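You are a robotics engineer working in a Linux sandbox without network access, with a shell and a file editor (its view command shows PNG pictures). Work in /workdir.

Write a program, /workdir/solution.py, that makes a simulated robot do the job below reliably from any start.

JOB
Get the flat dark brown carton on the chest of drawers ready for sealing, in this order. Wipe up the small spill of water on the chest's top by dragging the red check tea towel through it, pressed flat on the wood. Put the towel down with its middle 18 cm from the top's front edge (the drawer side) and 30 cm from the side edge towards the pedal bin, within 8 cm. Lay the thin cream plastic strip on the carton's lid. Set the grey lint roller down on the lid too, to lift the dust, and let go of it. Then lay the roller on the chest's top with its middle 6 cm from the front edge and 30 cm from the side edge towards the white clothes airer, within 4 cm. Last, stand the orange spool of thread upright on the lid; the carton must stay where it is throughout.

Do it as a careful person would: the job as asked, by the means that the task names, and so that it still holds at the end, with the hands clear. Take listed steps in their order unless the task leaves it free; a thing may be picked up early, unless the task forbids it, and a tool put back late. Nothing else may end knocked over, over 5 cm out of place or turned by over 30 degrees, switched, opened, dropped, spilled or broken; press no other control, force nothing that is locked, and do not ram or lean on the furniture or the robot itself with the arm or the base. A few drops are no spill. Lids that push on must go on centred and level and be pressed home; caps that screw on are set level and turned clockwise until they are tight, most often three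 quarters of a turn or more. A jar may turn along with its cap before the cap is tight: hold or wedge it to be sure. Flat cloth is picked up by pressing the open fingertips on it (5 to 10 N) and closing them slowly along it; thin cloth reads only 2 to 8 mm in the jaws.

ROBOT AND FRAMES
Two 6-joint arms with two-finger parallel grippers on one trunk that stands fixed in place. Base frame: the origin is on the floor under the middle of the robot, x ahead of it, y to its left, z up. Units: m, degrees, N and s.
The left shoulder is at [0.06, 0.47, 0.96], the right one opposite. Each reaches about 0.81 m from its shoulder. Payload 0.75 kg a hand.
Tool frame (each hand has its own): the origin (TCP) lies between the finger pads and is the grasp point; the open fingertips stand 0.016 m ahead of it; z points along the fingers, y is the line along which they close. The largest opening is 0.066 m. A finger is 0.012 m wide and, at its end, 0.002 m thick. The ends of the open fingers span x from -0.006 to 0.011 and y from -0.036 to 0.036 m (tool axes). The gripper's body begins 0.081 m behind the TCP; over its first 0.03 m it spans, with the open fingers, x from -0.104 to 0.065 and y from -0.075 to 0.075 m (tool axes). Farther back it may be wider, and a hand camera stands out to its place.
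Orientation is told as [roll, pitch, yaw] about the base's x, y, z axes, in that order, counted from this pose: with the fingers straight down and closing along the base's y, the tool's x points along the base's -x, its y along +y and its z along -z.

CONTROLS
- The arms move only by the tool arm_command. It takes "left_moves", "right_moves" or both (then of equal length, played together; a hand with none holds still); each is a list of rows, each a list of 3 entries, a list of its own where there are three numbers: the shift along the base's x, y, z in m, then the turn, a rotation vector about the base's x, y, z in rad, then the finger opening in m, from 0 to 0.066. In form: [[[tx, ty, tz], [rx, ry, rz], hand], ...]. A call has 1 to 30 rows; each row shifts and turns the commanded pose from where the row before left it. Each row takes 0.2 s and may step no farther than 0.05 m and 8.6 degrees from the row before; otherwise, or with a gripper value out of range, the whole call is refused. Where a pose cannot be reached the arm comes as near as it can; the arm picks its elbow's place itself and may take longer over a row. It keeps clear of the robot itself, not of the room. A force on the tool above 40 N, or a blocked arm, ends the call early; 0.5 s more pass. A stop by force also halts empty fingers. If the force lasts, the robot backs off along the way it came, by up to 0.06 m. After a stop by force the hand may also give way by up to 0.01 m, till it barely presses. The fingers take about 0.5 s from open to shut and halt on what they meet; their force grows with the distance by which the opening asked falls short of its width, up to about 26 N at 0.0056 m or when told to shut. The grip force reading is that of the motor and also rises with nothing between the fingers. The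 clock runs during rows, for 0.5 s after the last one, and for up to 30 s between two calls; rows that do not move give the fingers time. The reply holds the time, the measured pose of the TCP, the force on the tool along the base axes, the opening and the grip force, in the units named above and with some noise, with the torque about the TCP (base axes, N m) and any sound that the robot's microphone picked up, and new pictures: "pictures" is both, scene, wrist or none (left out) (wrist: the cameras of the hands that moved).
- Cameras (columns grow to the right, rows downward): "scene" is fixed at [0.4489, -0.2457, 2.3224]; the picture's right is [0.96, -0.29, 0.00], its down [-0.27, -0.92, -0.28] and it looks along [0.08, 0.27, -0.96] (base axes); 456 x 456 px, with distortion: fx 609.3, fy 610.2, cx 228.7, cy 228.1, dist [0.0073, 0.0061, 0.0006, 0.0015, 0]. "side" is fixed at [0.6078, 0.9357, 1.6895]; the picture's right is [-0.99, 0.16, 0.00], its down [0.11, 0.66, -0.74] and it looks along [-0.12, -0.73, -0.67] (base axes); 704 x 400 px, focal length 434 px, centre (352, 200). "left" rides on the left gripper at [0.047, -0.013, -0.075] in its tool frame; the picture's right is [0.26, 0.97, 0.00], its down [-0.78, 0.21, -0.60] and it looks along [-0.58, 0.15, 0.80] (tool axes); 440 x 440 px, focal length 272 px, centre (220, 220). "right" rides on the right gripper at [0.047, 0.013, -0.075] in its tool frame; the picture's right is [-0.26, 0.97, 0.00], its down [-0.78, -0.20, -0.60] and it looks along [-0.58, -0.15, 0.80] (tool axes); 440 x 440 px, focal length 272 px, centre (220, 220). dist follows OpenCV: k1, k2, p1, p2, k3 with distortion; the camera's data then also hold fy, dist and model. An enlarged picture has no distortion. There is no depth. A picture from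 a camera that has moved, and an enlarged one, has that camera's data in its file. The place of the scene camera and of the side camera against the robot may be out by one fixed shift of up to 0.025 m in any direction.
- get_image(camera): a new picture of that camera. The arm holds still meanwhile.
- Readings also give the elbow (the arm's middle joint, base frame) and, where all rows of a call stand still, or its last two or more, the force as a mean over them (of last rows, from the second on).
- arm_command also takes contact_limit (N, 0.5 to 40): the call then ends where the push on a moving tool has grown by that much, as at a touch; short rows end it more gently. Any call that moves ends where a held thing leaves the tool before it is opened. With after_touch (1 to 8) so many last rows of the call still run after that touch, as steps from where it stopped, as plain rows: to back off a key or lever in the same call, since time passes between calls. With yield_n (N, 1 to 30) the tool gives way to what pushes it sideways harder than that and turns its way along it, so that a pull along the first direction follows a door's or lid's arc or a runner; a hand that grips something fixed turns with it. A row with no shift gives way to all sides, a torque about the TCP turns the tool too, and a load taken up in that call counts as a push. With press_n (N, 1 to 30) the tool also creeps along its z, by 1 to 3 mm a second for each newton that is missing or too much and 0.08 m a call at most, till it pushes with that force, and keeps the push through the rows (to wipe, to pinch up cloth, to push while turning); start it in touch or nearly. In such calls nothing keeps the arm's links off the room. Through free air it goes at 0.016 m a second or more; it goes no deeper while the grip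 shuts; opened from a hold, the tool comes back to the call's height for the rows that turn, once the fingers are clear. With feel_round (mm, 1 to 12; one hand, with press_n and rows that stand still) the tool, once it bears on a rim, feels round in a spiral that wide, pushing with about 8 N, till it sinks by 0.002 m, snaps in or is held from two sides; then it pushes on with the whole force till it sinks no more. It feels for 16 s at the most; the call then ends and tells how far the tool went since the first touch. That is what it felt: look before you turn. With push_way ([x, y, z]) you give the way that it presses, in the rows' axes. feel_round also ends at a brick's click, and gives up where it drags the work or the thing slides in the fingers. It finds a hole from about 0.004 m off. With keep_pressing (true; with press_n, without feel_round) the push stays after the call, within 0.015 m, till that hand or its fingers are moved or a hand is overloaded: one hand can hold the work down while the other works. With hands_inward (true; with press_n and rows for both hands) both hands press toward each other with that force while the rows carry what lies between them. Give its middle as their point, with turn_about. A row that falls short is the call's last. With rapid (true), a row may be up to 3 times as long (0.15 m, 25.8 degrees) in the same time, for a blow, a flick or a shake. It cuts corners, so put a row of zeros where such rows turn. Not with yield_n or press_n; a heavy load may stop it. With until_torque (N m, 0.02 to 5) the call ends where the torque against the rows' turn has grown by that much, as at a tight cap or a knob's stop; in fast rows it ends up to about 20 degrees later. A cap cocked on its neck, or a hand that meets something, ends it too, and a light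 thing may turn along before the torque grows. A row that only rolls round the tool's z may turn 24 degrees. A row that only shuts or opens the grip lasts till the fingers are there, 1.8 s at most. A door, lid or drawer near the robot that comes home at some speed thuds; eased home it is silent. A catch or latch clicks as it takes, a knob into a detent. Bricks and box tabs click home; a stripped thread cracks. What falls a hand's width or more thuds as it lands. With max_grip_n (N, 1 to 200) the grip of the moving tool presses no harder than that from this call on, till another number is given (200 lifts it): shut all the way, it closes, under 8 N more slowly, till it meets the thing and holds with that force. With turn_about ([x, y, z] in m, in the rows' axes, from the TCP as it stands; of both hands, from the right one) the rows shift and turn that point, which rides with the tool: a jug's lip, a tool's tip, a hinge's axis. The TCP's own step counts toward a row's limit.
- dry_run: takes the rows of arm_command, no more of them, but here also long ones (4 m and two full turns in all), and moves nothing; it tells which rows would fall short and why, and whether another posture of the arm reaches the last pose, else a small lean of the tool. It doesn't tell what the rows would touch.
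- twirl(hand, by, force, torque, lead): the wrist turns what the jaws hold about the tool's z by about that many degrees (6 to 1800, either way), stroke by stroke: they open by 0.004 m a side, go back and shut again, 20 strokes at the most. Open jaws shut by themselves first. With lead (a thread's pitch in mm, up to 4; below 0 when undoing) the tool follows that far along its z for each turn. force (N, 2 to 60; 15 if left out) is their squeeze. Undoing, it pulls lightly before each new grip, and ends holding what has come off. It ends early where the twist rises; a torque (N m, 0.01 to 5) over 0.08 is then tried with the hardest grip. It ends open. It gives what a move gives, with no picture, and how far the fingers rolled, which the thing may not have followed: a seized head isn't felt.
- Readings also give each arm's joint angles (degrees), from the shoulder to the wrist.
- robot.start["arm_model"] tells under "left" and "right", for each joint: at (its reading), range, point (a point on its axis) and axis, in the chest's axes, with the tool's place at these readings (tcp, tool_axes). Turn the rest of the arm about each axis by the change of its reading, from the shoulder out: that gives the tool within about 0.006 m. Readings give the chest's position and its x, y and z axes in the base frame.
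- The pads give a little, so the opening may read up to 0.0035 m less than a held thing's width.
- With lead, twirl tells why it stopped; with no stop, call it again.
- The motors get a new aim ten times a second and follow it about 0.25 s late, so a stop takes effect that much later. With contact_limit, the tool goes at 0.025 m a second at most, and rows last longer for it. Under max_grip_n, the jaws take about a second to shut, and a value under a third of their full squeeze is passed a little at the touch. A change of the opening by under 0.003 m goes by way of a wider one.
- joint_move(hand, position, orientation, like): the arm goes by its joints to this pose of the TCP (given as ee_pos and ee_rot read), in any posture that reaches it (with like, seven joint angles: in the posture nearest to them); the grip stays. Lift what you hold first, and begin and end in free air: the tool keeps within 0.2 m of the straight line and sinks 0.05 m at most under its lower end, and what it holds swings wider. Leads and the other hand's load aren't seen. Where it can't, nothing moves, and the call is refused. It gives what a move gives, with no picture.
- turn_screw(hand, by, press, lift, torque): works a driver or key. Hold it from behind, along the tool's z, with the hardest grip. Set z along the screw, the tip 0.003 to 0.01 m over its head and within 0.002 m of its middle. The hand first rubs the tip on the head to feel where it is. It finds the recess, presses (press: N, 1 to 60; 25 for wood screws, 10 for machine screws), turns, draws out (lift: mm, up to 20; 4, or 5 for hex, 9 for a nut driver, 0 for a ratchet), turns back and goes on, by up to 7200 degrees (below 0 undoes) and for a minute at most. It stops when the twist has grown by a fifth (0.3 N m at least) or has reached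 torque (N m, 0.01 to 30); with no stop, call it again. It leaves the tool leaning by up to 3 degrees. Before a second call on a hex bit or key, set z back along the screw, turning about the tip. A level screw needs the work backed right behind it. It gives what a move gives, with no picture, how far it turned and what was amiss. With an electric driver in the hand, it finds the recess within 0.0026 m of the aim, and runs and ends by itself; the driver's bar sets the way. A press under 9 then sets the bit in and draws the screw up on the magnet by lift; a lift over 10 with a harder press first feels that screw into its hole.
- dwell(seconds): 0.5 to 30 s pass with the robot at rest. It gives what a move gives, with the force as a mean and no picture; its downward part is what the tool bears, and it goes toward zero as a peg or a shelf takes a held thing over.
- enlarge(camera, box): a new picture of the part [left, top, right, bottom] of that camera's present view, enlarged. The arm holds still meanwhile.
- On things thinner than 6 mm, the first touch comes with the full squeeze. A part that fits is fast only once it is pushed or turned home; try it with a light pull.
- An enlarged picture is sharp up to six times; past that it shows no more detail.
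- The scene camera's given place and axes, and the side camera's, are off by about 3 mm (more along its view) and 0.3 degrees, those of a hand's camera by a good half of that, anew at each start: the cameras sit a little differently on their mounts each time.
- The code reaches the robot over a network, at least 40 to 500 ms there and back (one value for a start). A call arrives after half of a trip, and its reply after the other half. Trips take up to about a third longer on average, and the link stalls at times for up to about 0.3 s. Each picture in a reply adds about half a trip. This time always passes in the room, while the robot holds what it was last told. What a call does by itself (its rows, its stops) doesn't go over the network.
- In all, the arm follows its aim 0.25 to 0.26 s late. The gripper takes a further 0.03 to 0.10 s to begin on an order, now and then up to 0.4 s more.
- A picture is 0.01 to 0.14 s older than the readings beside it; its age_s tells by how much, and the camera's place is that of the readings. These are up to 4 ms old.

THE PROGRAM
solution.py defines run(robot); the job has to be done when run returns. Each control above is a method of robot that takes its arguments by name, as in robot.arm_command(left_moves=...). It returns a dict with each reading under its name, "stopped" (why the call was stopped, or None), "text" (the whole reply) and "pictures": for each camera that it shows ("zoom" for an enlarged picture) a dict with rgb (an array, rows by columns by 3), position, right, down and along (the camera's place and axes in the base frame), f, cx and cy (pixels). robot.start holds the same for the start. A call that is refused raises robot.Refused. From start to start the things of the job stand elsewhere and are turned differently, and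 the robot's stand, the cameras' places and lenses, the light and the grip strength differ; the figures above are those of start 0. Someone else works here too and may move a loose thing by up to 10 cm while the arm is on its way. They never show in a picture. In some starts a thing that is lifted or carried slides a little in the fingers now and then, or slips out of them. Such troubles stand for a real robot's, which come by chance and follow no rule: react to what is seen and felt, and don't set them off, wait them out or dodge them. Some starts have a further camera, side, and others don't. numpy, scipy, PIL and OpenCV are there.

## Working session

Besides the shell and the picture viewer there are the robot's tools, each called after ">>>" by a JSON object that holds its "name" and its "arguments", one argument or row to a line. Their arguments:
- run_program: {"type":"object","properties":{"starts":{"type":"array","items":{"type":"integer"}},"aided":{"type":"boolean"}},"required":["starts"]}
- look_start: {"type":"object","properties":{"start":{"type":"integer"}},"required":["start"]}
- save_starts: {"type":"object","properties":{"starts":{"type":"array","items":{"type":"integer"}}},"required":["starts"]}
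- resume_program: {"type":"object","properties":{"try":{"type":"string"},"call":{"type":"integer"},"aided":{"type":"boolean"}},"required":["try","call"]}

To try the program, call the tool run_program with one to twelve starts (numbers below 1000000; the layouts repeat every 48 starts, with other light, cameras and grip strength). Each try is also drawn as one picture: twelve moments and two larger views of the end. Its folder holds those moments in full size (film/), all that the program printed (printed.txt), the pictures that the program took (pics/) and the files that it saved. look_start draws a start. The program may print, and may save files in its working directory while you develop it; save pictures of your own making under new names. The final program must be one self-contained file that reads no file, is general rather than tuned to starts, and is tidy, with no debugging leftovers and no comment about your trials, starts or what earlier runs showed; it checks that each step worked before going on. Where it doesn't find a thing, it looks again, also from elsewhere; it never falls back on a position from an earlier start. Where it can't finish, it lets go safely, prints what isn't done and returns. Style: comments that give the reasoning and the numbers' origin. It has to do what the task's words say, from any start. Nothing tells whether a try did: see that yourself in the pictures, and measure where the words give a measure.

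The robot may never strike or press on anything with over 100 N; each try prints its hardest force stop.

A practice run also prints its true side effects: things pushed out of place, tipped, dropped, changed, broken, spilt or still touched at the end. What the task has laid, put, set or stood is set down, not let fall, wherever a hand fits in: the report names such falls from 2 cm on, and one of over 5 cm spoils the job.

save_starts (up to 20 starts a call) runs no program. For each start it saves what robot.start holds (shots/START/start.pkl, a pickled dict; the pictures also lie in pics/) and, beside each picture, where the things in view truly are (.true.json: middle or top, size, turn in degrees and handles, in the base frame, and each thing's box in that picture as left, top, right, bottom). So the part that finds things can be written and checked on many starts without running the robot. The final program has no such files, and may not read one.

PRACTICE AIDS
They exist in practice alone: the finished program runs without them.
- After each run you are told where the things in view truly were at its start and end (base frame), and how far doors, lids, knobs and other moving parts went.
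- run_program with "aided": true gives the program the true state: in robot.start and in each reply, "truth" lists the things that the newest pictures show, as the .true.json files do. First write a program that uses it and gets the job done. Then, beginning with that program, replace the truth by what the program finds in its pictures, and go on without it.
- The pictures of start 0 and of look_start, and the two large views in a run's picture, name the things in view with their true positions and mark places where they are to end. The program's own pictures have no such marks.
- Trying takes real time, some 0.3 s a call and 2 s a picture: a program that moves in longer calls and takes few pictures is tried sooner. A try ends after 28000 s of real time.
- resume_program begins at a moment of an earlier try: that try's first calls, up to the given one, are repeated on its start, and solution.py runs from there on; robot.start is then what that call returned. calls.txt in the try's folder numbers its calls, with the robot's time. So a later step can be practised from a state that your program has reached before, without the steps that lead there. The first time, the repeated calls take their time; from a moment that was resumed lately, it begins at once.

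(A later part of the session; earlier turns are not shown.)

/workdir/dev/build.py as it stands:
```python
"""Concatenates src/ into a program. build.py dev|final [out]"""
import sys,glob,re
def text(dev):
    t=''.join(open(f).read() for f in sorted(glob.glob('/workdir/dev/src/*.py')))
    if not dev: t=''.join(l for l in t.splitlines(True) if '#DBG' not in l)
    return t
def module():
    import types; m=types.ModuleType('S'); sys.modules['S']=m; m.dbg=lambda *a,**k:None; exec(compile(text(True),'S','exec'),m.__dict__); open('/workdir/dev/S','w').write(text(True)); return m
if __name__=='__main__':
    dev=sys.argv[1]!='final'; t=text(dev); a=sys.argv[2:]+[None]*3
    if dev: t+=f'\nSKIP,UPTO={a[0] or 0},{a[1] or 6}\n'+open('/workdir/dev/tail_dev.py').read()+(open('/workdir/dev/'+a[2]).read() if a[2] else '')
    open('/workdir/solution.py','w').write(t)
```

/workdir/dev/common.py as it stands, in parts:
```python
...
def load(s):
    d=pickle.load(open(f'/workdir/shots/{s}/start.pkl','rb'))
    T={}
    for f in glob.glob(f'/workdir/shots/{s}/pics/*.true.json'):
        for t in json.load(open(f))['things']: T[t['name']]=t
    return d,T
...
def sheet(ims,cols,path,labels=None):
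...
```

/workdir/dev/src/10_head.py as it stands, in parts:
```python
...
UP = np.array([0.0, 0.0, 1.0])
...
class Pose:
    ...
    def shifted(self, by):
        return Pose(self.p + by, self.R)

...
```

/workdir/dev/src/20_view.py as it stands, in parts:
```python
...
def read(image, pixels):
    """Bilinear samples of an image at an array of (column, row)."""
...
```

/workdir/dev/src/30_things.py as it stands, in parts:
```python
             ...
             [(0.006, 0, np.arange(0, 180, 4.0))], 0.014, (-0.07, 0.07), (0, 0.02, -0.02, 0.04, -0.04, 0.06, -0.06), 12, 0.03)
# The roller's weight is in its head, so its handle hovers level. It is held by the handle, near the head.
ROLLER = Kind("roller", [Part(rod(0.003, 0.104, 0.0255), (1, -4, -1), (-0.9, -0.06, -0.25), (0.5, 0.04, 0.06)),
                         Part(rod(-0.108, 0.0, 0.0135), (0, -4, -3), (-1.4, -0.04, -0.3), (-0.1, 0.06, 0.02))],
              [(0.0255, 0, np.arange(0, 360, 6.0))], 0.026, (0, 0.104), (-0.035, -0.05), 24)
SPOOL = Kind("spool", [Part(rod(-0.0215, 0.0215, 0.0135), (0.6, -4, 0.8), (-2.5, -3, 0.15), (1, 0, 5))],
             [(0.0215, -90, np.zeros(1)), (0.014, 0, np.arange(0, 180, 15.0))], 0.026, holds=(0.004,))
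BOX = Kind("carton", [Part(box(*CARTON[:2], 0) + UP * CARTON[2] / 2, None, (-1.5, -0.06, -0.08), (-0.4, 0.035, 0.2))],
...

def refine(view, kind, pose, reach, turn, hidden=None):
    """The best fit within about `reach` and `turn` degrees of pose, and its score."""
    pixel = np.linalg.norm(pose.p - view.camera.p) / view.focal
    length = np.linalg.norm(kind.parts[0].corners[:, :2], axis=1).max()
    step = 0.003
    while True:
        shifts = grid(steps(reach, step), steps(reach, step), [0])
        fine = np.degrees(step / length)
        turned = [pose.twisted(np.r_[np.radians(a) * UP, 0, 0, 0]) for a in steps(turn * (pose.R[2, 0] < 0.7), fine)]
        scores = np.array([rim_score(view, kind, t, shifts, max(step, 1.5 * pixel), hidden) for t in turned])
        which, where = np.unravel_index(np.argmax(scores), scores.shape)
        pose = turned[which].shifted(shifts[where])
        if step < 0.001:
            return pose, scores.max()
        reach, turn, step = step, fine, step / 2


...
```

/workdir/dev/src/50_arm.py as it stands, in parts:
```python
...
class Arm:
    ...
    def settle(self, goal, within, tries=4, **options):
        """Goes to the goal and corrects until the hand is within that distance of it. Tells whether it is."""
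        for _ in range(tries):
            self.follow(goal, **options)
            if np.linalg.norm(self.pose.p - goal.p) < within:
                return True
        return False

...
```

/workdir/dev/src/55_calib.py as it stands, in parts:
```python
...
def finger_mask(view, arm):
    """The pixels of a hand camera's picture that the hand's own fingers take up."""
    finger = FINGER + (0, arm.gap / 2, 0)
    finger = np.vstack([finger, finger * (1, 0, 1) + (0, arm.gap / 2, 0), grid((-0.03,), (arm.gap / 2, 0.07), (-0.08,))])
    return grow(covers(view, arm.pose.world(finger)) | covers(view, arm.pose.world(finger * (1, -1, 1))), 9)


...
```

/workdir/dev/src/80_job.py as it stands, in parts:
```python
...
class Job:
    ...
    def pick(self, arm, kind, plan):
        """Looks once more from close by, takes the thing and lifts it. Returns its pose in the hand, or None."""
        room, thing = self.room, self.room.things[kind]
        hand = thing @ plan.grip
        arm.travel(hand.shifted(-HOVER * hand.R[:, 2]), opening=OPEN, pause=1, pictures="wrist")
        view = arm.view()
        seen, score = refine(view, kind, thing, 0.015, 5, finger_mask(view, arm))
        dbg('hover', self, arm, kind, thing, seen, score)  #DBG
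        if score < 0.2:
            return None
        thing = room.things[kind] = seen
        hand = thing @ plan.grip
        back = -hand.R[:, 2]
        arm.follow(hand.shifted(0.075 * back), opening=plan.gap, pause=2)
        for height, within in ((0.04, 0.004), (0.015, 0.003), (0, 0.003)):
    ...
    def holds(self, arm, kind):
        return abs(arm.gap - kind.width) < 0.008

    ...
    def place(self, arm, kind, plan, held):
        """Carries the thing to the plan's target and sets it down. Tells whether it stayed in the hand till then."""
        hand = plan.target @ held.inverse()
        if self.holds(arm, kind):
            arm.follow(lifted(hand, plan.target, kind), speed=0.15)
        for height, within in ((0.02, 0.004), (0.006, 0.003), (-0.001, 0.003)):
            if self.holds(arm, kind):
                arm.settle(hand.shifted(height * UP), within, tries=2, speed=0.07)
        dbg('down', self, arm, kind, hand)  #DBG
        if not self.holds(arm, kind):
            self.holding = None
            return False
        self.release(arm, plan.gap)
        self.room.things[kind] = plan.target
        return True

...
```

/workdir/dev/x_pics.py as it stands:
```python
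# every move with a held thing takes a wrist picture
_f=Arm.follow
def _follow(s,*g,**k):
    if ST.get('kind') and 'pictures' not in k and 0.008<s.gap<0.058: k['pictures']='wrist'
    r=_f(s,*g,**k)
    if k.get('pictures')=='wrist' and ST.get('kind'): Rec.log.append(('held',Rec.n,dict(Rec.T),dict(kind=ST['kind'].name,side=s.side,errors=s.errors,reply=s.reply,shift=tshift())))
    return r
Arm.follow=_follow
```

```bash
cd /workdir/runs; cut -c1-200 009_start3/log.txt | grep -v "  find" | head -64; cd ../dev; cat > v_held.py <<'EOF'
from common import *; import sys
log=pickle.load(open(f'/workdir/runs/{sys.argv[1]}/log.pkl','rb')); lo,hi=map(int,sys.argv[2:4]); ims=[];L=[]
for name,n,T,r in log:
    if name=='held' and lo<=n<=hi: ims.append(r['reply']['pictures'][r['side']]['rgb']); L.append(n)
sheet(ims,4,'../v/t.png',L)
EOF
python v_held.py 009_start3 10 22
```

```text
  1 104.3     mv l 1  e[-0 -0 -0] 0.2d F [-1, 0, 1] g 0.0659 r0.482    
  2 105.2     mv r 1  e[-3 11 -1] 1.1d F [2, 14, 10] g 0.0641 r0.489    
  6 105.2 survey towel [229 126] true [218 96 5]y t carton err[1 7 0] -0deg tilt0 [250 -259 37]y-180.0 t0 | strip [263 -272 81]y44.0 t0 | roller [52 274 26]y-81.0 t0 | spool [27 -383 21]y23.0 t0 real1
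  6 105.2 done wipe up the spill
  6 105.2 done put the towel in its place
  6 105.2 done lay the strip on the lid
  6 105.2 plan roller right  c6 g66 x-34 t38 l16 r0.50/0.45 >[221 -223 101] y-135
  8 116.8     mv r 9 [79 3 176] e[1 -5 -1] 1.0d F [-14, -8, -12] g 0.0641 r0.526    
  8 116.8   sight right [ 1.   2.4 -2.6] [-0 -22 -2] 0.70 True
  9 121.4     mv r 6 [-56 -72 176] e[5 -1 -1] 0.7d F [8, 4, 11] g 0.0641 r0.368    
  9 121.4   sight right [ 1.2  2.3 -2.3] [4 -16 -10] 0.34 True
 10 123.7     mv r 5 [74 27 178] e[-4 -1 1] 0.8d F [-12, -11, -10] g 0.0641 r0.516    
 10 123.7   sight right [ 0.8  2.2 -2.5] [1 -22 -5] 0.77 True
 10 123.7   cal [-1.0, 0.1, 0.2, 1.6, 1.0, 2.0, 1.7, -18.0, -1.3] shift [2 -18 0]
 11 126.9     mv r 9 [27 189 177] e[4 -2 0] 0.2d F [0, -1, 5] g 0.0641 r0.497    
 12 128.8     mv r 6 [34 252 93] e[-3 -0 -4] 1.0d F [-9, -15, -4] g 0.0641 r0.496   IN[24 -3 69]t0y-81 
 12 128.8   hover roller 0.51 moved [-1 -3 0] err[1 -5 -1] -1deg tilt0
 13 130.3     mv r 3 [38 260 88] e[-0 2 2] 0.6d F [-3, -8, 1] g 0.0641 r0.496   IN[28 2 59]t0y-81 
 14 131.6     mv r 3 [44 277 54] e[0 -2 -4] 0.2d F [-9, -16, -3] g 0.0641 r0.499   IN[21 -1 22]t0y-81 
 15 132.6     mv r 1 [43 280 59] e[-0 1 1] 0.2d F [-9, -16, -5] g 0.0641 r0.502   IN[25 1 24]t0y-81 
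 16 133.9     mv r 3 [48 292 37] e[1 -2 -1] 0.3d F [-11, -15, -2] g 0.0641 r0.506   IN[22 0 -1]t0y-81 
 17 135.0     mv r 2 [49 303 27] e[-0 0 1] 0.5d F [-10, -16, -2] g 0.0641 r0.512   IN[25 1 -16]t0y-81 
 17 135.0   at off(tool) [-1 0 -0] [52 274 26]y-81.0 t0
 18 137.7     mv r 5 [50 304 28]  F [-4, -11, 0] g 0.0254 r0.512   IN[26 0 -16]t0y-83 
 19 138.6     mv r 1 [50 305 28]  F [-5, -10, 0] g 0.0254 r0.512   IN[27 0 -16]t0y-83 
 19 138.6   closed 0.0254 [54 274 26]y-83.0 t0
 20 140.1     mv r 3 [48 305 45] e[-1 2 -17] 1.5d F [-5, -7, -8] g 0.0254 r0.524   IN[30 -0 -11]t6y-80 
 21 141.9     mv r 5 [49 307 149] e[-0 4 7] 0.6d F [-11, -17, -11] g 0.0251 r0.566   IN[36 -3 5]t31y-68 
 22 146.6     mv r 19 [242 -196 150] e[-5 2 7] 1.2d F [-17, 4, -9] g 0.0247 r0.473   IN[31 3 13]t36y-130 CARTON120 
 23 147.9     mv r 2 [250 -199 132] e[3 -1 9] 0.7d F [0, 4, 7] g 0.0247 r0.469   IN[30 3 13]t35y-130 CARTON126 
 24 148.9     mv r 1 [248 -199 123] e[1 -0 0] 0.3d F [2, 4, 6] g 0.0247 r0.463   IN[31 3 13]t35y-129 CARTON126 
 25 150.2     mv r 2 [247 -200 109] e[0 -1 0] 0.3d F [3, 2, 8] g 0.0247 r0.455   IN[31 3 13]t35y-129 CARTON127 
 26 151.2     mv r 1 [249 -198 104] e[2 0 2] 1.0d F [2, 1, 9] g 0.0247 r0.452   IN[30 3 11]t32y-129 CARTON128 
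 26 151.2   down off(tool) [-2 -1 1] [240 -214 78]y-129.0 t32
 27 153.2     mv r 5 [248 -201 99]  F [-2, 1, 3] g 0.0657 r0.451   IN[46 23 53]t18y-129 CARTON127 
 28 154.4     mv r 2 [247 -200 104] e[-1 0 -7] 0.9d F [-12, 2, -7] g 0.0657 r0.455   IN[47 23 58]t18y-129 CARTON127 
 29 156.2     mv r 5 [219 -215 145] e[5 -0 -13] 1.5d F [2, 1, -7] g 0.0657 r0.462   IN[46 24 110]t18y-129 CARTON127 
 30 157.3     mv r 2 [192 -224 191] e[1 2 4] 0.3d F [1, 0, -8] g 0.0657 r0.473    CARTON127 
 31 160.4     mv r 12 [-206 72 213] e[-5 -7 13] 2.4d F [0, -11, -12] g 0.0657 r0.499    CARTON127 
 35 160.4 survey towel [230 126] true [218 96 5]y t carton err[-0 9 0] 0deg tilt0 [248 -386 37]y-158.0 t0 | strip [265 -392 81]y65.0 t0 | roller [242 -204 26]y-129.0 t18 | spool [27 -383 21]y23.0 t0 r
 35 160.4 plan roller right  c3 g66 x-35 t22 l16 r0.47/0.50 >[202 -348 101] y-128
 36 170.1     mv r 11 [194 -175 174] e[-6 6 -3] 1.4d F [-14, -2, -8] g 0.0657 r0.510    CARTON127 
 37 171.6     mv r 4 [233 -180 118] e[6 -1 8] 1.0d F [2, 1, 7] g 0.0657 r0.495   IN[39 5 88]t18y-129 CARTON127 
 37 171.6   hover roller 0.54 moved [-1 -7 0] err[-4 -5 -1] -0deg tilt18
 38 173.1     mv r 3 [231 -185 97] e[-1 1 1] 0.2d F [3, 2, 7] g 0.0657 r0.484   IN[28 -0 70]t18y-129 CARTON127 
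 39 174.6     mv r 4 [244 -186 64] e[-1 -2 -1] 0.4d F [2, 2, 6] g 0.0657 r0.478   IN[25 1 33]t18y-129 CARTON127 
 40 175.9     mv r 3 [254 -185 41] e[0 -2 0] 0.5d F [2, 0, 7] g 0.0657 r0.474   IN[27 1 8]t18y-129 CARTON127 
 41 177.1     mv r 2 [259 -185 26] e[-0 -2 -1] 0.3d F [0, -1, 6] g 0.0657 r0.474   IN[26 1 -7]t18y-129 CARTON127 
 41 177.1   at off(tool) [2 -1 1] [242 -204 26]y-129.0 t18
 42 179.1     mv r 5 [259 -183 24]  F [-4, -2, 3] g 0.0235 r0.474   IN[26 -1 -9]t18y-130 CARTON127 
 43 180.0     mv r 1 [259 -183 24]  F [-5, -1, 2] g 0.0235 r0.474   IN[26 -1 -9]t18y-130 CARTON127 
 43 180.0   closed 0.0235 [243 -204 26]y-130.0 t18
 44 181.6     mv r 4 [258 -182 45] e[-2 1 -17] 2.1d F [-6, 0, -8] g 0.0235 r0.488   IN[27 -1 -9]t17y-130 CARTON127 
 45 183.5     mv r 5 [264 -183 142] e[5 -0 -0] 0.3d F [-8, 0, -10] g 0.0235 r0.536   IN[28 -1 -8]t18y-130 CARTON127 
 46 185.3     mv r 5 [227 -320 140] e[5 0 1] 0.3d F [19, -4, 4] g 0.0235 r0.518   IN[27 -1 -7]t18y-129 CARTON127 
 47 186.5     mv r 2 [221 -321 120] e[-2 -0 1] 0.7d F [19, -4, 6] g 0.0235 r0.503   IN[27 -2 -7]t17y-128 CARTON127 
 48 187.8     mv r 2 [221 -322 104] e[-2 -2 -1] 0.5d F [20, -6, 5] g 0.0235 r0.493   IN[27 -1 -7]t18y-129 CARTON127 
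 49 188.8     mv r 1 [221 -320 100] e[-1 1 2] 0.3d F [17, -5, 5] g 0.0235 r0.491   IN[27 -2 -7]t18y-128 CARTON127 
 49 188.8   down off(tool) [-0 1 -2] [207 -342 101]y-128.0 t18
 50 191.2     mv r 5 [222 -320 100]  F [19, -5, 6] g 0.0661 r0.490   IN[27 -1 -7]t18y-128 CARTON127 
 51 192.5     mv r 2 [221 -319 109] e[-1 1 -3] 0.2d F [-2, 0, -9] g 0.0661 r0.495   IN[30 0 1]t18y-128 CARTON127 
 52 194.0     mv r 4 [204 -320 167] e[4 2 -1] 0.8d F [1, 0, -9] g 0.0661 r0.519   IN[34 4 61]t18y-128 CARTON127 
 53 197.5     mv r 14 [-202 74 216] e[-0 -5 16] 3.1d F [0, -12, -12] g 0.0661 r0.503    CARTON127 
 59 197.5 survey towel [230 126] true [218 96 5]y t carton err[-0 9 0] -0deg tilt0 [248 -386 37]y-158.0 t0 | strip [265 -392 81]y65.0 t0 | roller [207 -342 101]y-128.0 t18 | spool [27 -383 21]y23.0 t0
```

View /workdir/v/t.png

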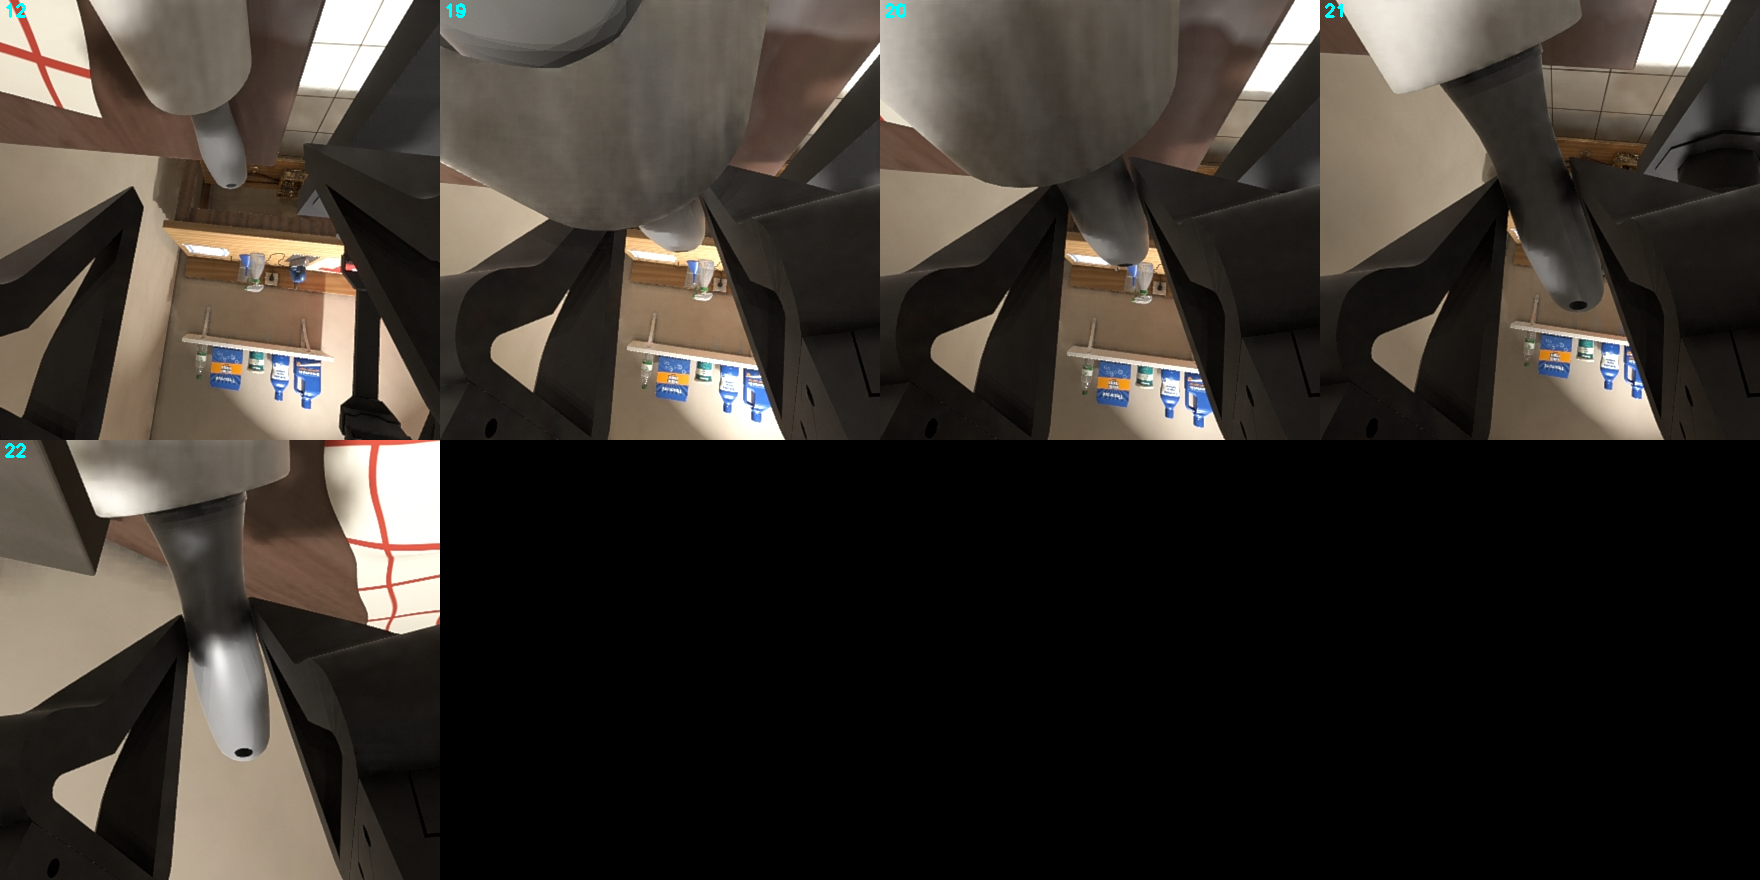

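```bash
cd /workdir/dev; python - <<'EOF'
p='src/30_things.py'; t=open(p).read()
t=t.replace("""# The roller's weight is in its head, so its handle hovers level. It is held by the handle, near the head.""",
"""# The roller's weight is in its head, so its handle hovers level. It is held there too: by the
# handle, the narrow pads cannot keep it from swinging head down.""")
t=t.replace("0.026, (0, 0.104), (-0.035, -0.05), 24)","0.051, (0, 0.104), (0.035, 0.02, 0.05), 24)")
t=t.replace("0.026, holds=(0.004,))","0.022, holds=(0.004,))")
t=t.replace('''def refine(view, kind, pose, reach, turn, hidden=None):
    """The best fit within about `reach` and `turn` degrees of pose, and its score."""
''','''def refine(view, kind, pose, reach, turn, hidden=None, stay=0.0):
    """The best fit within about `reach` and `turn` degrees of pose, and its score.

    A shift of 0.01 m must gain `stay` in score, so that the fit does not drift where the view says little.
    """
    first = pose.p
''')
t=t.replace("""        which, where = np.unravel_index(np.argmax(scores), scores.shape)
        pose = turned[which].shifted(shifts[where])
        if step < 0.001:
            return pose, scores.max()
""","""        drift = np.sum((pose.p + shifts - first) ** 2, 1) / 0.01 ** 2
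        which, where = np.unravel_index(np.argmax(scores - stay * drift), scores.shape)
        pose = turned[which].shifted(shifts[where])
        if step < 0.001:
            return pose, scores[which, where]
""")
open(p,'w').write(t)
p='src/80_job.py'; t=open(p).read()
t=t.replace("0.015, 5, finger_mask(view, arm))","0.015, 5, finger_mask(view, arm), 0.04)")
open(p,'w').write(t)
EOF
python build.py dev 3 5 x_pics.py
```

```text
(no output)
```

>>> {"name": "resume_program", "arguments": {
  "try": "008_start3",
  "call": 52,
  "aided": true
}}

```text
start 3: the program ran to its end; ended at 214 s after 62 calls; force stops 0; side effects: none; picture: runs/010_start3/film.png
truly, at the start (base frame, m): red check tea towel middle [0.582, -0.148, 0.951]; chest of drawers top top [0.523, -0.25, 0.95], turned -90.0 degrees; plastic strip middle [0.325, -0.49, 0.956], turned 90.0 degrees; brown carton middle [0.55, -0.51, 0.987], turned -180.0 degrees; lint roller middle [0.352, 0.024, 0.976], turned -81.0 degrees; thread spool middle [0.327, -0.633, 0.971], turned 23.0 degrees; top chest drawer middle [0.456, -0.25, 0.81], slid to 0.0 (shut 0.0, open 0.343)
truly, at the end (base frame, m): red check tea towel middle [0.518, -0.154, 0.955]; chest of drawers top top [0.523, -0.25, 0.95], turned -90.0 degrees; plastic strip middle [0.562, -0.521, 1.031], turned 44.0 degrees; brown carton middle [0.548, -0.507, 0.987], turned 180.0 degrees; lint roller middle [0.36, -0.349, 0.976], turned 70.0 degrees; thread spool middle [0.327, -0.633, 0.971], turned 23.0 degrees
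truly, parts that move: top chest drawer slides from 0 (shut) to 343 (open) mm: 0 at the start, 0 to 0 on the way, 0 at the end; second chest drawer slides from 0 (shut) to 343 (open) mm: 0 at the start, 0 to 0 on the way, 0 at the end
All done.
```

```bash
cd /workdir/runs; cut -c1-200 010_start3/log.txt | grep -v "  find" | tail -n +14; cd ../dev; python v_held.py 010_start3 10 60
```

```text
 10 125.0   cal [-1.0, 0.1, 0.2, 1.6, 1.0, 2.0, 1.2, -18.5, -1.1] shift [2 -18 0]
 11 128.1     mv r 8 [56 131 174] e[2 -1 -3] 1.0d F [-11, -11, -9] g 0.0641 r0.512    
 12 129.8     mv r 5 [59 176 109] e[1 0 6] 1.1d F [2, 1, 8] g 0.0641 r0.492   IN[-41 4 121]t0y-81 
 12 129.8   hover roller 0.58 moved [0 -1 0] err[2 -3 -1] -1deg tilt0
 13 131.3     mv r 3 [54 186 90] e[-2 2 -0] 0.4d F [1, -1, 5] g 0.0641 r0.488   IN[-44 -2 100]t0y-81 
 14 132.6     mv r 3 [60 200 60] e[2 -1 -0] 0.5d F [3, 1, 7] g 0.0641 r0.485   IN[-47 4 66]t0y-81 
 15 134.0     mv r 3 [60 214 39] e[0 -0 0] 0.2d F [3, 2, 6] g 0.0641 r0.485   IN[-46 2 41]t0y-81 
 16 135.1     mv r 2 [61 221 24] e[1 -1 -2] 0.3d F [2, 2, 6] g 0.0641 r0.484   IN[-48 2 25]t0y-81 
 16 135.1   at off(tool) [2 -1 1] [52 274 26]y-81.0 t0
 17 137.0     mv r 5 [60 221 20]  F [-2, -3, 4] g 0.0492 r0.484   IN[-50 -0 22]t0y-82 
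 18 137.9     mv r 1 [60 221 20]  F [-1, -3, 4] g 0.0492 r0.484   IN[-51 -0 22]t0y-82 
 18 137.9   closed 0.0492 [52 275 26]y-82.0 t0
 19 139.6     mv r 4 [60 222 43] e[-1 -0 -17] 2.1d F [-2, -4, -9] g 0.0491 r0.499   IN[-50 -0 22]t2y-82 
 20 141.4     mv r 5 [62 227 137] e[2 6 -3] 0.4d F [-3, -3, -10] g 0.0491 r0.545   IN[-48 -1 21]t0y-82 
 21 145.6     mv r 17 [172 -250 156] e[-1 -1 21] 2.1d F [-12, 3, -10] g 0.0491 r0.447   IN[-52 1 26]t2y-149 
 22 147.1     mv r 3 [172 -253 120] e[-1 -4 4] 0.9d F [1, -1, 7] g 0.049 r0.426   IN[-52 2 26]t1y-150 
 23 148.1     mv r 1 [173 -250 116] e[0 -1 1] 0.4d F [1, -1, 4] g 0.0491 r0.426   IN[-52 2 26]t0y-150 
 24 149.3     mv r 2 [172 -248 102] e[-1 1 1] 0.5d F [2, 1, 7] g 0.0491 r0.416   IN[-52 2 26]t1y-149 
 25 150.4     mv r 1 [174 -249 97] e[1 0 3] 0.3d F [2, -1, 11] g 0.049 r0.414   IN[-52 2 26]t0y-150 
 26 151.4     mv r 1 [175 -249 97] e[2 0 3] 0.9d F [5, -3, 18] g 0.049 r0.412   IN[-52 2 27]t0y-150 
 26 151.4   down off(tool) [-2 -1 -0] [225 -218 100]y-150.0 t0
 27 153.4     mv r 5 [176 -251 96]  F [-2, -2, 5] g 0.0648 r0.412   IN[-53 7 26]t0y-150 CARTON3 
 28 154.7     mv r 2 [171 -249 98] e[-5 2 -10] 2.0d F [-13, 2, -7] g 0.0655 r0.416   IN[-56 3 27]t0y-150 CARTON3 
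 29 156.4     mv r 5 [150 -258 147] e[5 1 -13] 1.6d F [2, 0, -9] g 0.0655 r0.434   IN[-51 6 81]t0y-150 CARTON3 
 30 157.5     mv r 2 [130 -263 190] e[2 2 3] 0.3d F [2, 1, -8] g 0.0655 r0.454   IN[-47 6 129]t0y-150 CARTON3 
 31 160.4     mv r 11 [-205 71 209] e[-3 -7 9] 2.2d F [0, -12, -13] g 0.0655 r0.495    CARTON3 
 37 160.4 survey towel [229 126] true [218 96 5]y t carton err[2 5 0] -1deg tilt0 [248 -257 37]y180.0 t0 | strip [262 -271 81]y44.0 t0 | roller [223 -216 101]y-150.0 t0 | spool [27 -383 21]y23.0 t0 re
 37 160.4 done set the roller on the lid
 37 160.4 plan roller right  c3 g66 x35 t9 l8 r0.49/0.43 >[55 -100 25] y70
 38 173.3     mv r 13 [172 -218 188] e[-5 7 -1] 1.0d F [-17, 0, -13] g 0.0655 r0.539   IN[-38 -12 93]t0y-150 CARTON3 
 38 173.3   hover roller 0.53 moved [-1 -6 0] err[-4 -5 -0] -0deg tilt0
 39 174.8     mv r 3 [179 -233 179] e[1 -1 5] 0.7d F [3, 1, 8] g 0.0655 r0.535   IN[-39 5 83]t0y-150 CARTON3 
 40 176.3     mv r 4 [184 -236 139] e[1 -1 -1] 0.4d F [5, 0, 6] g 0.0655 r0.515   IN[-41 3 42]t0y-150 CARTON3 
 41 177.4     mv r 2 [186 -238 117] e[-0 -1 2] 0.3d F [6, 1, 8] g 0.0655 r0.503   IN[-41 3 19]t0y-150 CARTON3 
 42 178.5     mv r 2 [188 -238 99] e[0 0 -1] 0.3d F [4, 0, 7] g 0.0655 r0.493   IN[-41 2 2]t0y-150 CARTON3 
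 42 178.5   at off(tool) [-0 0 1] [223 -216 101]y-150.0 t0
 43 180.7     mv r 5 [188 -238 99]  F [1, 1, 2] g 0.0492 r0.492   IN[-41 0 1]t1y-151 CARTON3 
 44 181.6     mv r 1 [188 -238 99]  F [1, 1, 2] g 0.0492 r0.492   IN[-41 0 1]t1y-151 CARTON3 
 44 181.6   closed 0.0492 [224 -217 101]y-151.0 t1
 45 183.2     mv r 4 [188 -239 134] e[-0 -1 -2] 0.4d F [-17, 0, -11] g 0.0492 r0.515   IN[-41 1 1]t1y-151 CARTON3 
 46 184.3     mv r 1 [188 -239 141] e[-0 -1 0] 0.5d F [-17, 0, -12] g 0.0492 r0.519   IN[-40 -0 2]t1y-151 CARTON3 
 47 188.9     mv r 19 [75 -67 132] e[8 1 -7] 3.6d F [17, 8, 5] g 0.0492 r0.508   IN[-35 2 0]t4y71 CARTON3 
 48 191.2     mv r 7 [64 -68 45] e[-3 -1 1] 0.1d F [15, 7, 2] g 0.0492 r0.440   IN[-33 2 -1]t2y70 CARTON3 
 49 192.4     mv r 2 [64 -68 34] e[-3 -1 5] 0.9d F [10, 5, 3] g 0.0492 r0.433   IN[-33 2 -1]t2y70 CARTON3 
 50 193.4     mv r 1 [64 -68 33] e[-3 -1 4] 0.8d F [-10, -5, -3] g 0.0492 r0.433   IN[-33 3 -1]t2y70 CARTON3 
 51 194.4     mv r 1 [67 -66 25] e[1 1 2] 0.4d F [-1, 0, 3] g 0.0492 r0.433   IN[-34 3 -0]t2y70 CARTON3 
 51 194.4   down off(tool) [1 0 -1] [59 -99 27]y70.0 t2
 52 196.7     mv r 5 [67 -66 23]  F [0, 0, 2] g 0.0657 r0.433   IN[-33 4 -0]t0y70 CARTON3 
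 53 197.9     mv r 2 [67 -67 30] e[-0 -0 -6] 0.5d F [-10, -3, -6] g 0.0657 r0.437   IN[-33 5 6]t0y70 CARTON3 
 54 199.6     mv r 5 [79 -62 98] e[2 2 3] 0.4d F [-14, -6, -8] g 0.0657 r0.482   IN[-35 4 75]t0y70 CARTON3 
 55 201.4     mv r 4 [92 -61 188] e[-1 -1 1] 0.2d F [-17, -7, -13] g 0.0657 r0.550    CARTON3 
 56 207.3     mv r 26 [-199 76 201] e[3 -2 1] 1.8d F [-1, -12, -13] g 0.0657 r0.497    CARTON3 
 62 207.3 survey towel [230 126] true [218 96 5]y t carton err[2 5 0] -1deg tilt0 [248 -257 37]y180.0 t0 | strip [262 -271 81]y44.0 t0 | roller [60 -99 26]y70.0 t0 | spool [27 -383 21]y23.0 t0 real219
 62 207.3 done lay the roller in its place
 62 207.3 done stand the spool on the lid
 62 207.3 end real219 cpu27
```

View /workdir/v/t.png

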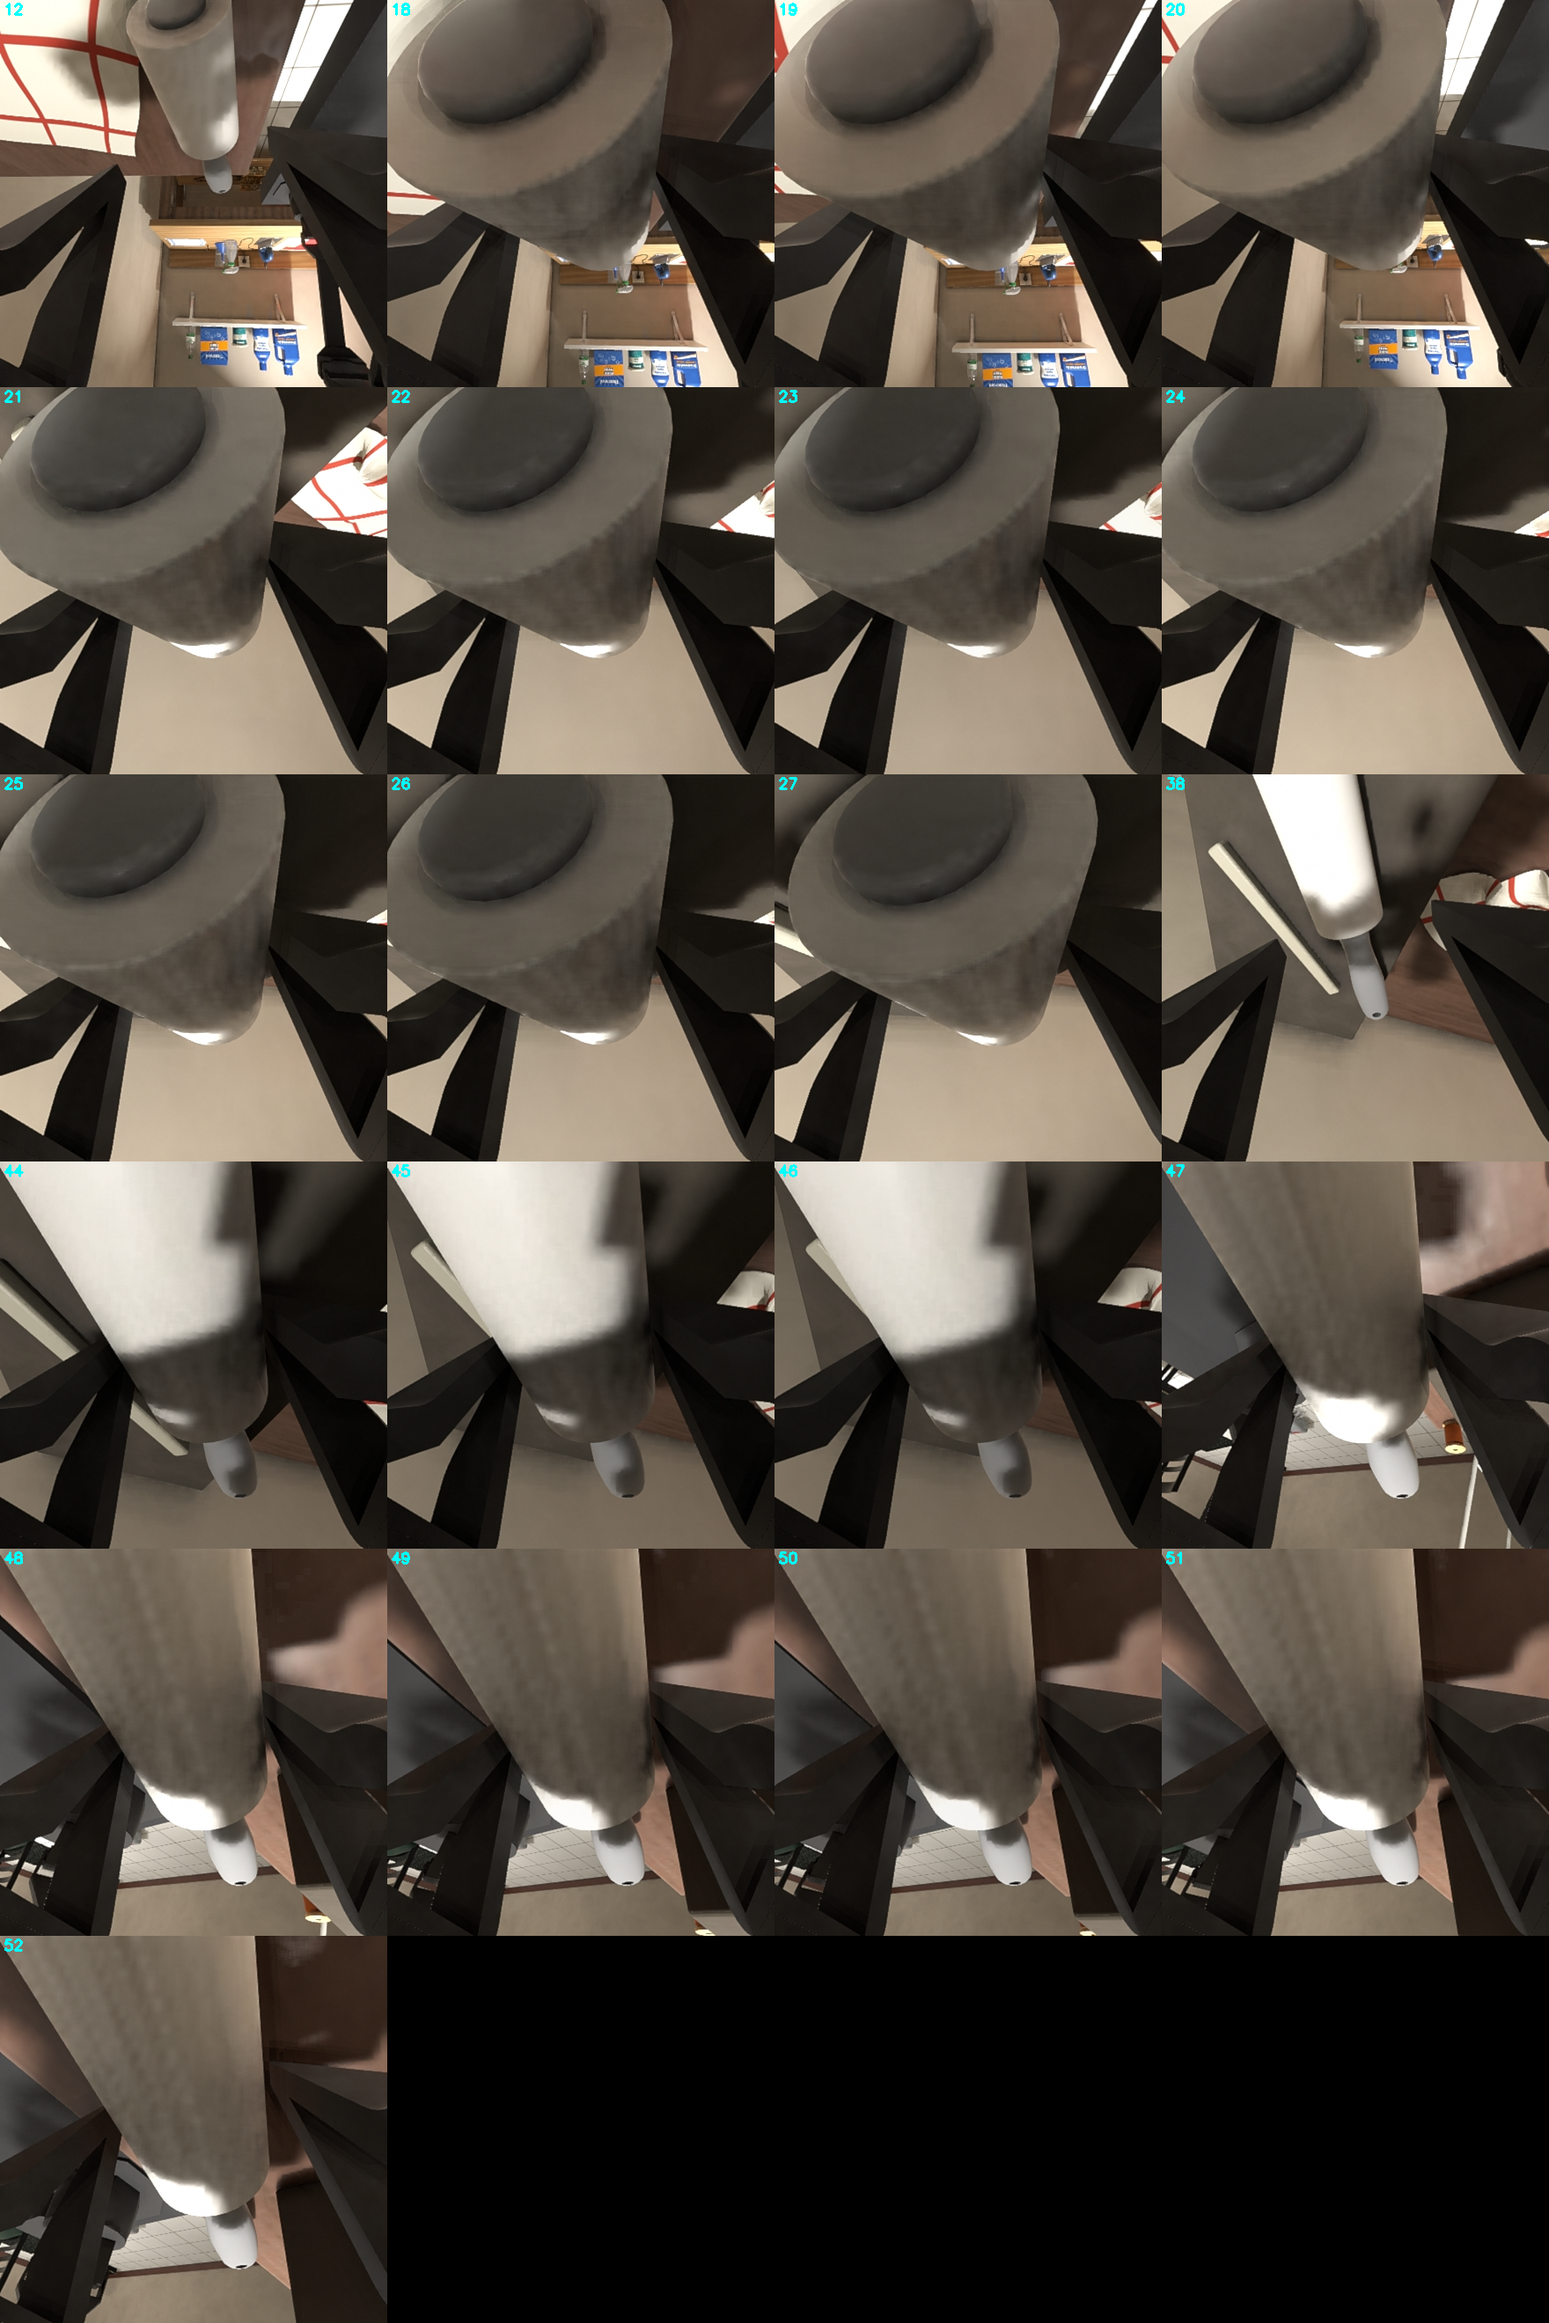

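```bash
cd /workdir/dev; python - <<'EOF'
p='src/80_job.py'; t=open(p).read()
t=t.replace("""        for height, within in ((0.02, 0.004), (0.006, 0.003), (-0.001, 0.003)):
            if self.holds(arm, kind):
                arm.settle(hand.shifted(height * UP), within, tries=2, speed=0.07)""","""        for height, within, tries in ((0.025, 0.004, 2), (0.009, 0.003, 2), (0, 0.003, 1)):
            if self.holds(arm, kind):
                arm.settle(hand.shifted(height * UP), within, tries, speed=0.07)""")
open(p,'w').write(t)
EOF
python build.py dev
```

```text
(no output)
```

>>> {"name": "run_program", "arguments": {
  "starts": [1,2,6,7,9,10],
  "aided": true
}}

```text
start 1: the program ran to its end; ended at 233 s after 114 calls; force stops 0; side effects: none; picture: runs/011_start1/film.png
truly, at the start (base frame, m): red check tea towel middle [0.632, 0.202, 0.951]; chest of drawers top top [0.573, 0.1, 0.95], turned -90.0 degrees; plastic strip middle [0.375, -0.163, 0.956], turned 79.0 degrees; brown carton middle [0.6, -0.16, 0.987], turned 180.0 degrees; lint roller middle [0.428, 0.349, 0.976], turned -91.0 degrees; thread spool middle [0.436, -0.285, 0.971], turned 14.0 degrees; top chest drawer middle [0.506, 0.1, 0.81], slid to 0.0 (shut 0.0, open 0.343)
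truly, at the end (base frame, m): red check tea towel middle [0.565, 0.195, 0.954]; chest of drawers top top [0.573, 0.1, 0.95], turned -90.0 degrees; plastic strip middle [0.575, -0.176, 1.031], turned 32.0 degrees; brown carton middle [0.599, -0.157, 0.987], turned 179.0 degrees; lint roller middle [0.428, 0.349, 0.976], turned -92.0 degrees; thread spool middle [0.436, -0.285, 0.971], turned 14.0 degrees
truly, parts that move: top chest drawer slides from 0 (shut) to 343 (open) mm: 0 at the start, 0 to 0 on the way, 0 at the end; second chest drawer slides from 0 (shut) to 343 (open) mm: 0 at the start, 0 to 0 on the way, 0 at the end
Stopped: the roller did not get to its place. Not done: set the roller on the lid; lay the roller in its place; stand the spool on the lid.

start 2: the program ran to its end; ended at 244 s after 111 calls; force stops 0; side effects: none; picture: runs/011_start2/film.png
truly, at the start (base frame, m): red check tea towel middle [0.632, 0.202, 0.951]; chest of drawers top top [0.573, 0.1, 0.95], turned -90.0 degrees; plastic strip middle [0.375, -0.14, 0.956], turned 90.0 degrees; brown carton middle [0.601, -0.141, 0.987], turned -4.0 degrees; lint roller middle [0.427, 0.368, 0.976], turned -88.0 degrees; thread spool middle [0.37, -0.262, 0.971], turned 1.0 degrees; top chest drawer middle [0.506, 0.1, 0.81], slid to 0.0 (shut 0.0, open 0.343)
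truly, at the end (base frame, m): red check tea towel middle [0.558, 0.207, 0.954]; chest of drawers top top [0.573, 0.1, 0.95], turned -90.0 degrees; plastic strip middle [0.375, -0.14, 0.956], turned 90.0 degrees; brown carton middle [0.601, -0.141, 0.987], turned -4.0 degrees; lint roller middle [0.37, 0.373, 0.976], turned -93.0 degrees; thread spool middle [0.37, -0.262, 0.971], turned 1.0 degrees
truly, parts that move: top chest drawer slides from 0 (shut) to 343 (open) mm: 0 at the start, 0 to 0 on the way, 0 at the end; second chest drawer slides from 0 (shut) to 343 (open) mm: 0 at the start, 0 to 0 on the way, 0 at the end
Stopped: the strip did not get to its place. Not done: lay the strip on the lid; set the roller on the lid; lay the roller in its place; stand the spool on the lid.

start 6: the program ran to its end; ended at 400 s after 229 calls; force stops 1, the hardest at 40 N; side effects: none; picture: runs/011_start6/film.png
truly, at the start (base frame, m): red check tea towel middle [0.732, 0.252, 0.951]; chest of drawers top top [0.673, 0.15, 0.95], turned -90.0 degrees; plastic strip middle [0.475, -0.09, 0.956], turned 90.0 degrees; brown carton middle [0.7, -0.11, 0.987], turned 180.0 degrees; lint roller middle [0.486, 0.364, 0.976], turned 101.0 degrees; thread spool middle [0.49, -0.22, 0.971], turned 90.0 degrees
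truly, at the end (base frame, m): red check tea towel middle [0.645, 0.27, 0.953]; chest of drawers top top [0.673, 0.15, 0.95], turned -90.0 degrees; plastic strip middle [0.684, -0.135, 1.031], turned 44.0 degrees; brown carton middle [0.706, -0.107, 0.987], turned -180.0 degrees; lint roller middle [0.499, 0.347, 0.976], turned 90.0 degrees; thread spool middle [0.486, -0.224, 0.971], turned 97.0 degrees
truly, parts that move: top chest drawer slides from 0 (shut) to 343 (open) mm: 0 at the start, 0 to 0 on the way, 0 at the end; second chest drawer slides from 0 (shut) to 343 (open) mm: 0 at the start, 0 to 0 on the way, 0 at the end
Stopped: the roller did not get to its place. Not done: set the roller on the lid; lay the roller in its place; stand the spool on the lid.

start 7: the program ran to its end; ended at 12 s after 6 calls; force stops 0; side effects: none; picture: runs/011_start7/film.png
truly, at the start (base frame, m): red check tea towel middle [0.682, 0.152, 0.951]; chest of drawers top top [0.623, 0.05, 0.95], turned -90.0 degrees; plastic strip middle [0.411, -0.15, 0.956], turned -85.0 degrees; brown carton middle [0.65, -0.21, 0.987], turned 180.0 degrees; lint roller middle [0.434, 0.271, 0.976], turned 100.0 degrees; thread spool middle [0.431, -0.269, 0.971], turned -102.0 degrees; top chest drawer middle [0.556, 0.05, 0.81], slid to 0.0 (shut 0.0, open 0.343)
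truly, at the end (base frame, m): red check tea towel middle [0.682, 0.152, 0.951]; chest of drawers top top [0.623, 0.05, 0.95], turned -90.0 degrees; plastic strip middle [0.411, -0.15, 0.956], turned -85.0 degrees; brown carton middle [0.65, -0.21, 0.987], turned 180.0 degrees; lint roller middle [0.434, 0.271, 0.976], turned 100.0 degrees; thread spool middle [0.431, -0.269, 0.971], turned -102.0 degrees
truly, parts that move: top chest drawer slides from 0 (shut) to 343 (open) mm: 0 at the start, 0 to 0 on the way, 0 at the end
Stopped: no hand can drag the towel there. Not done: wipe up the spill; put the towel in its place; lay the strip on the lid; set the roller on the lid; lay the roller in its place; stand the spool on the lid.

start 9: the program ran to its end; ended at 296 s after 111 calls; force stops 0; side effects: none; picture: runs/011_start9/film.png
truly, at the start (base frame, m): red check tea towel middle [0.632, 0.302, 0.951]; chest of drawers top top [0.573, 0.2, 0.95], turned -90.0 degrees; plastic strip middle [0.372, -0.095, 0.956], turned -90.0 degrees; brown carton middle [0.6, -0.06, 0.987], turned 180.0 degrees; lint roller middle [0.411, 0.39, 0.976], turned -102.0 degrees; thread spool middle [0.508, -0.183, 0.971], turned -91.0 degrees; top chest drawer middle [0.506, 0.2, 0.81], slid to 0.0 (shut 0.0, open 0.343)
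truly, at the end (base frame, m): red check tea towel middle [0.564, 0.319, 0.954]; chest of drawers top top [0.573, 0.2, 0.95], turned -90.0 degrees; plastic strip middle [0.372, -0.095, 0.956], turned -90.0 degrees; brown carton middle [0.6, -0.06, 0.987], turned 180.0 degrees; lint roller middle [0.412, 0.399, 0.976], turned -112.0 degrees; thread spool middle [0.508, -0.183, 0.971], turned -91.0 degrees
truly, parts that move: top chest drawer slides from 0 (shut) to 343 (open) mm: 0 at the start, 0 to 0 on the way, 0 at the end; second chest drawer slides from 0 (shut) to 343 (open) mm: 0 at the start, 0 to 0 on the way, 0 at the end
Stopped: the strip did not get to its place. Not done: lay the strip on the lid; set the roller on the lid; lay the roller in its place; stand the spool on the lid.

start 10: the program ran to its end; ended at 247 s after 134 calls; force stops 0; side effects: none; picture: runs/011_start10/film.png
truly, at the start (base frame, m): red check tea towel middle [0.682, 0.452, 0.951]; chest of drawers top top [0.623, 0.35, 0.95], turned -90.0 degrees; plastic strip middle [0.417, 0.139, 0.956], turned 94.0 degrees; brown carton middle [0.65, 0.09, 0.987], turned 180.0 degrees; lint roller middle [0.433, 0.652, 0.976], turned 89.0 degrees; thread spool middle [0.428, -0.009, 0.971], turned -57.0 degrees; top chest drawer middle [0.556, 0.35, 0.81], slid to 0.0 (shut 0.0, open 0.343)
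truly, at the end (base frame, m): red check tea towel middle [0.627, 0.47, 0.952]; chest of drawers top top [0.623, 0.35, 0.95], turned -90.0 degrees; plastic strip middle [0.641, 0.115, 1.031], turned 134.0 degrees; brown carton middle [0.649, 0.089, 0.987], turned -180.0 degrees; lint roller middle [0.511, 0.141, 1.051], turned -49.0 degrees; thread spool middle [0.428, -0.009, 0.971], turned -57.0 degrees
truly, parts that move: top chest drawer slides from 0 (shut) to 343 (open) mm: 0 at the start, 0 to 0 on the way, 0 at the end; second chest drawer slides from 0 (shut) to 343 (open) mm: 0 at the start, 0 to 0 on the way, 0 at the end
Stopped: the roller did not get to its place. Not done: lay the roller in its place; stand the spool on the lid.
```

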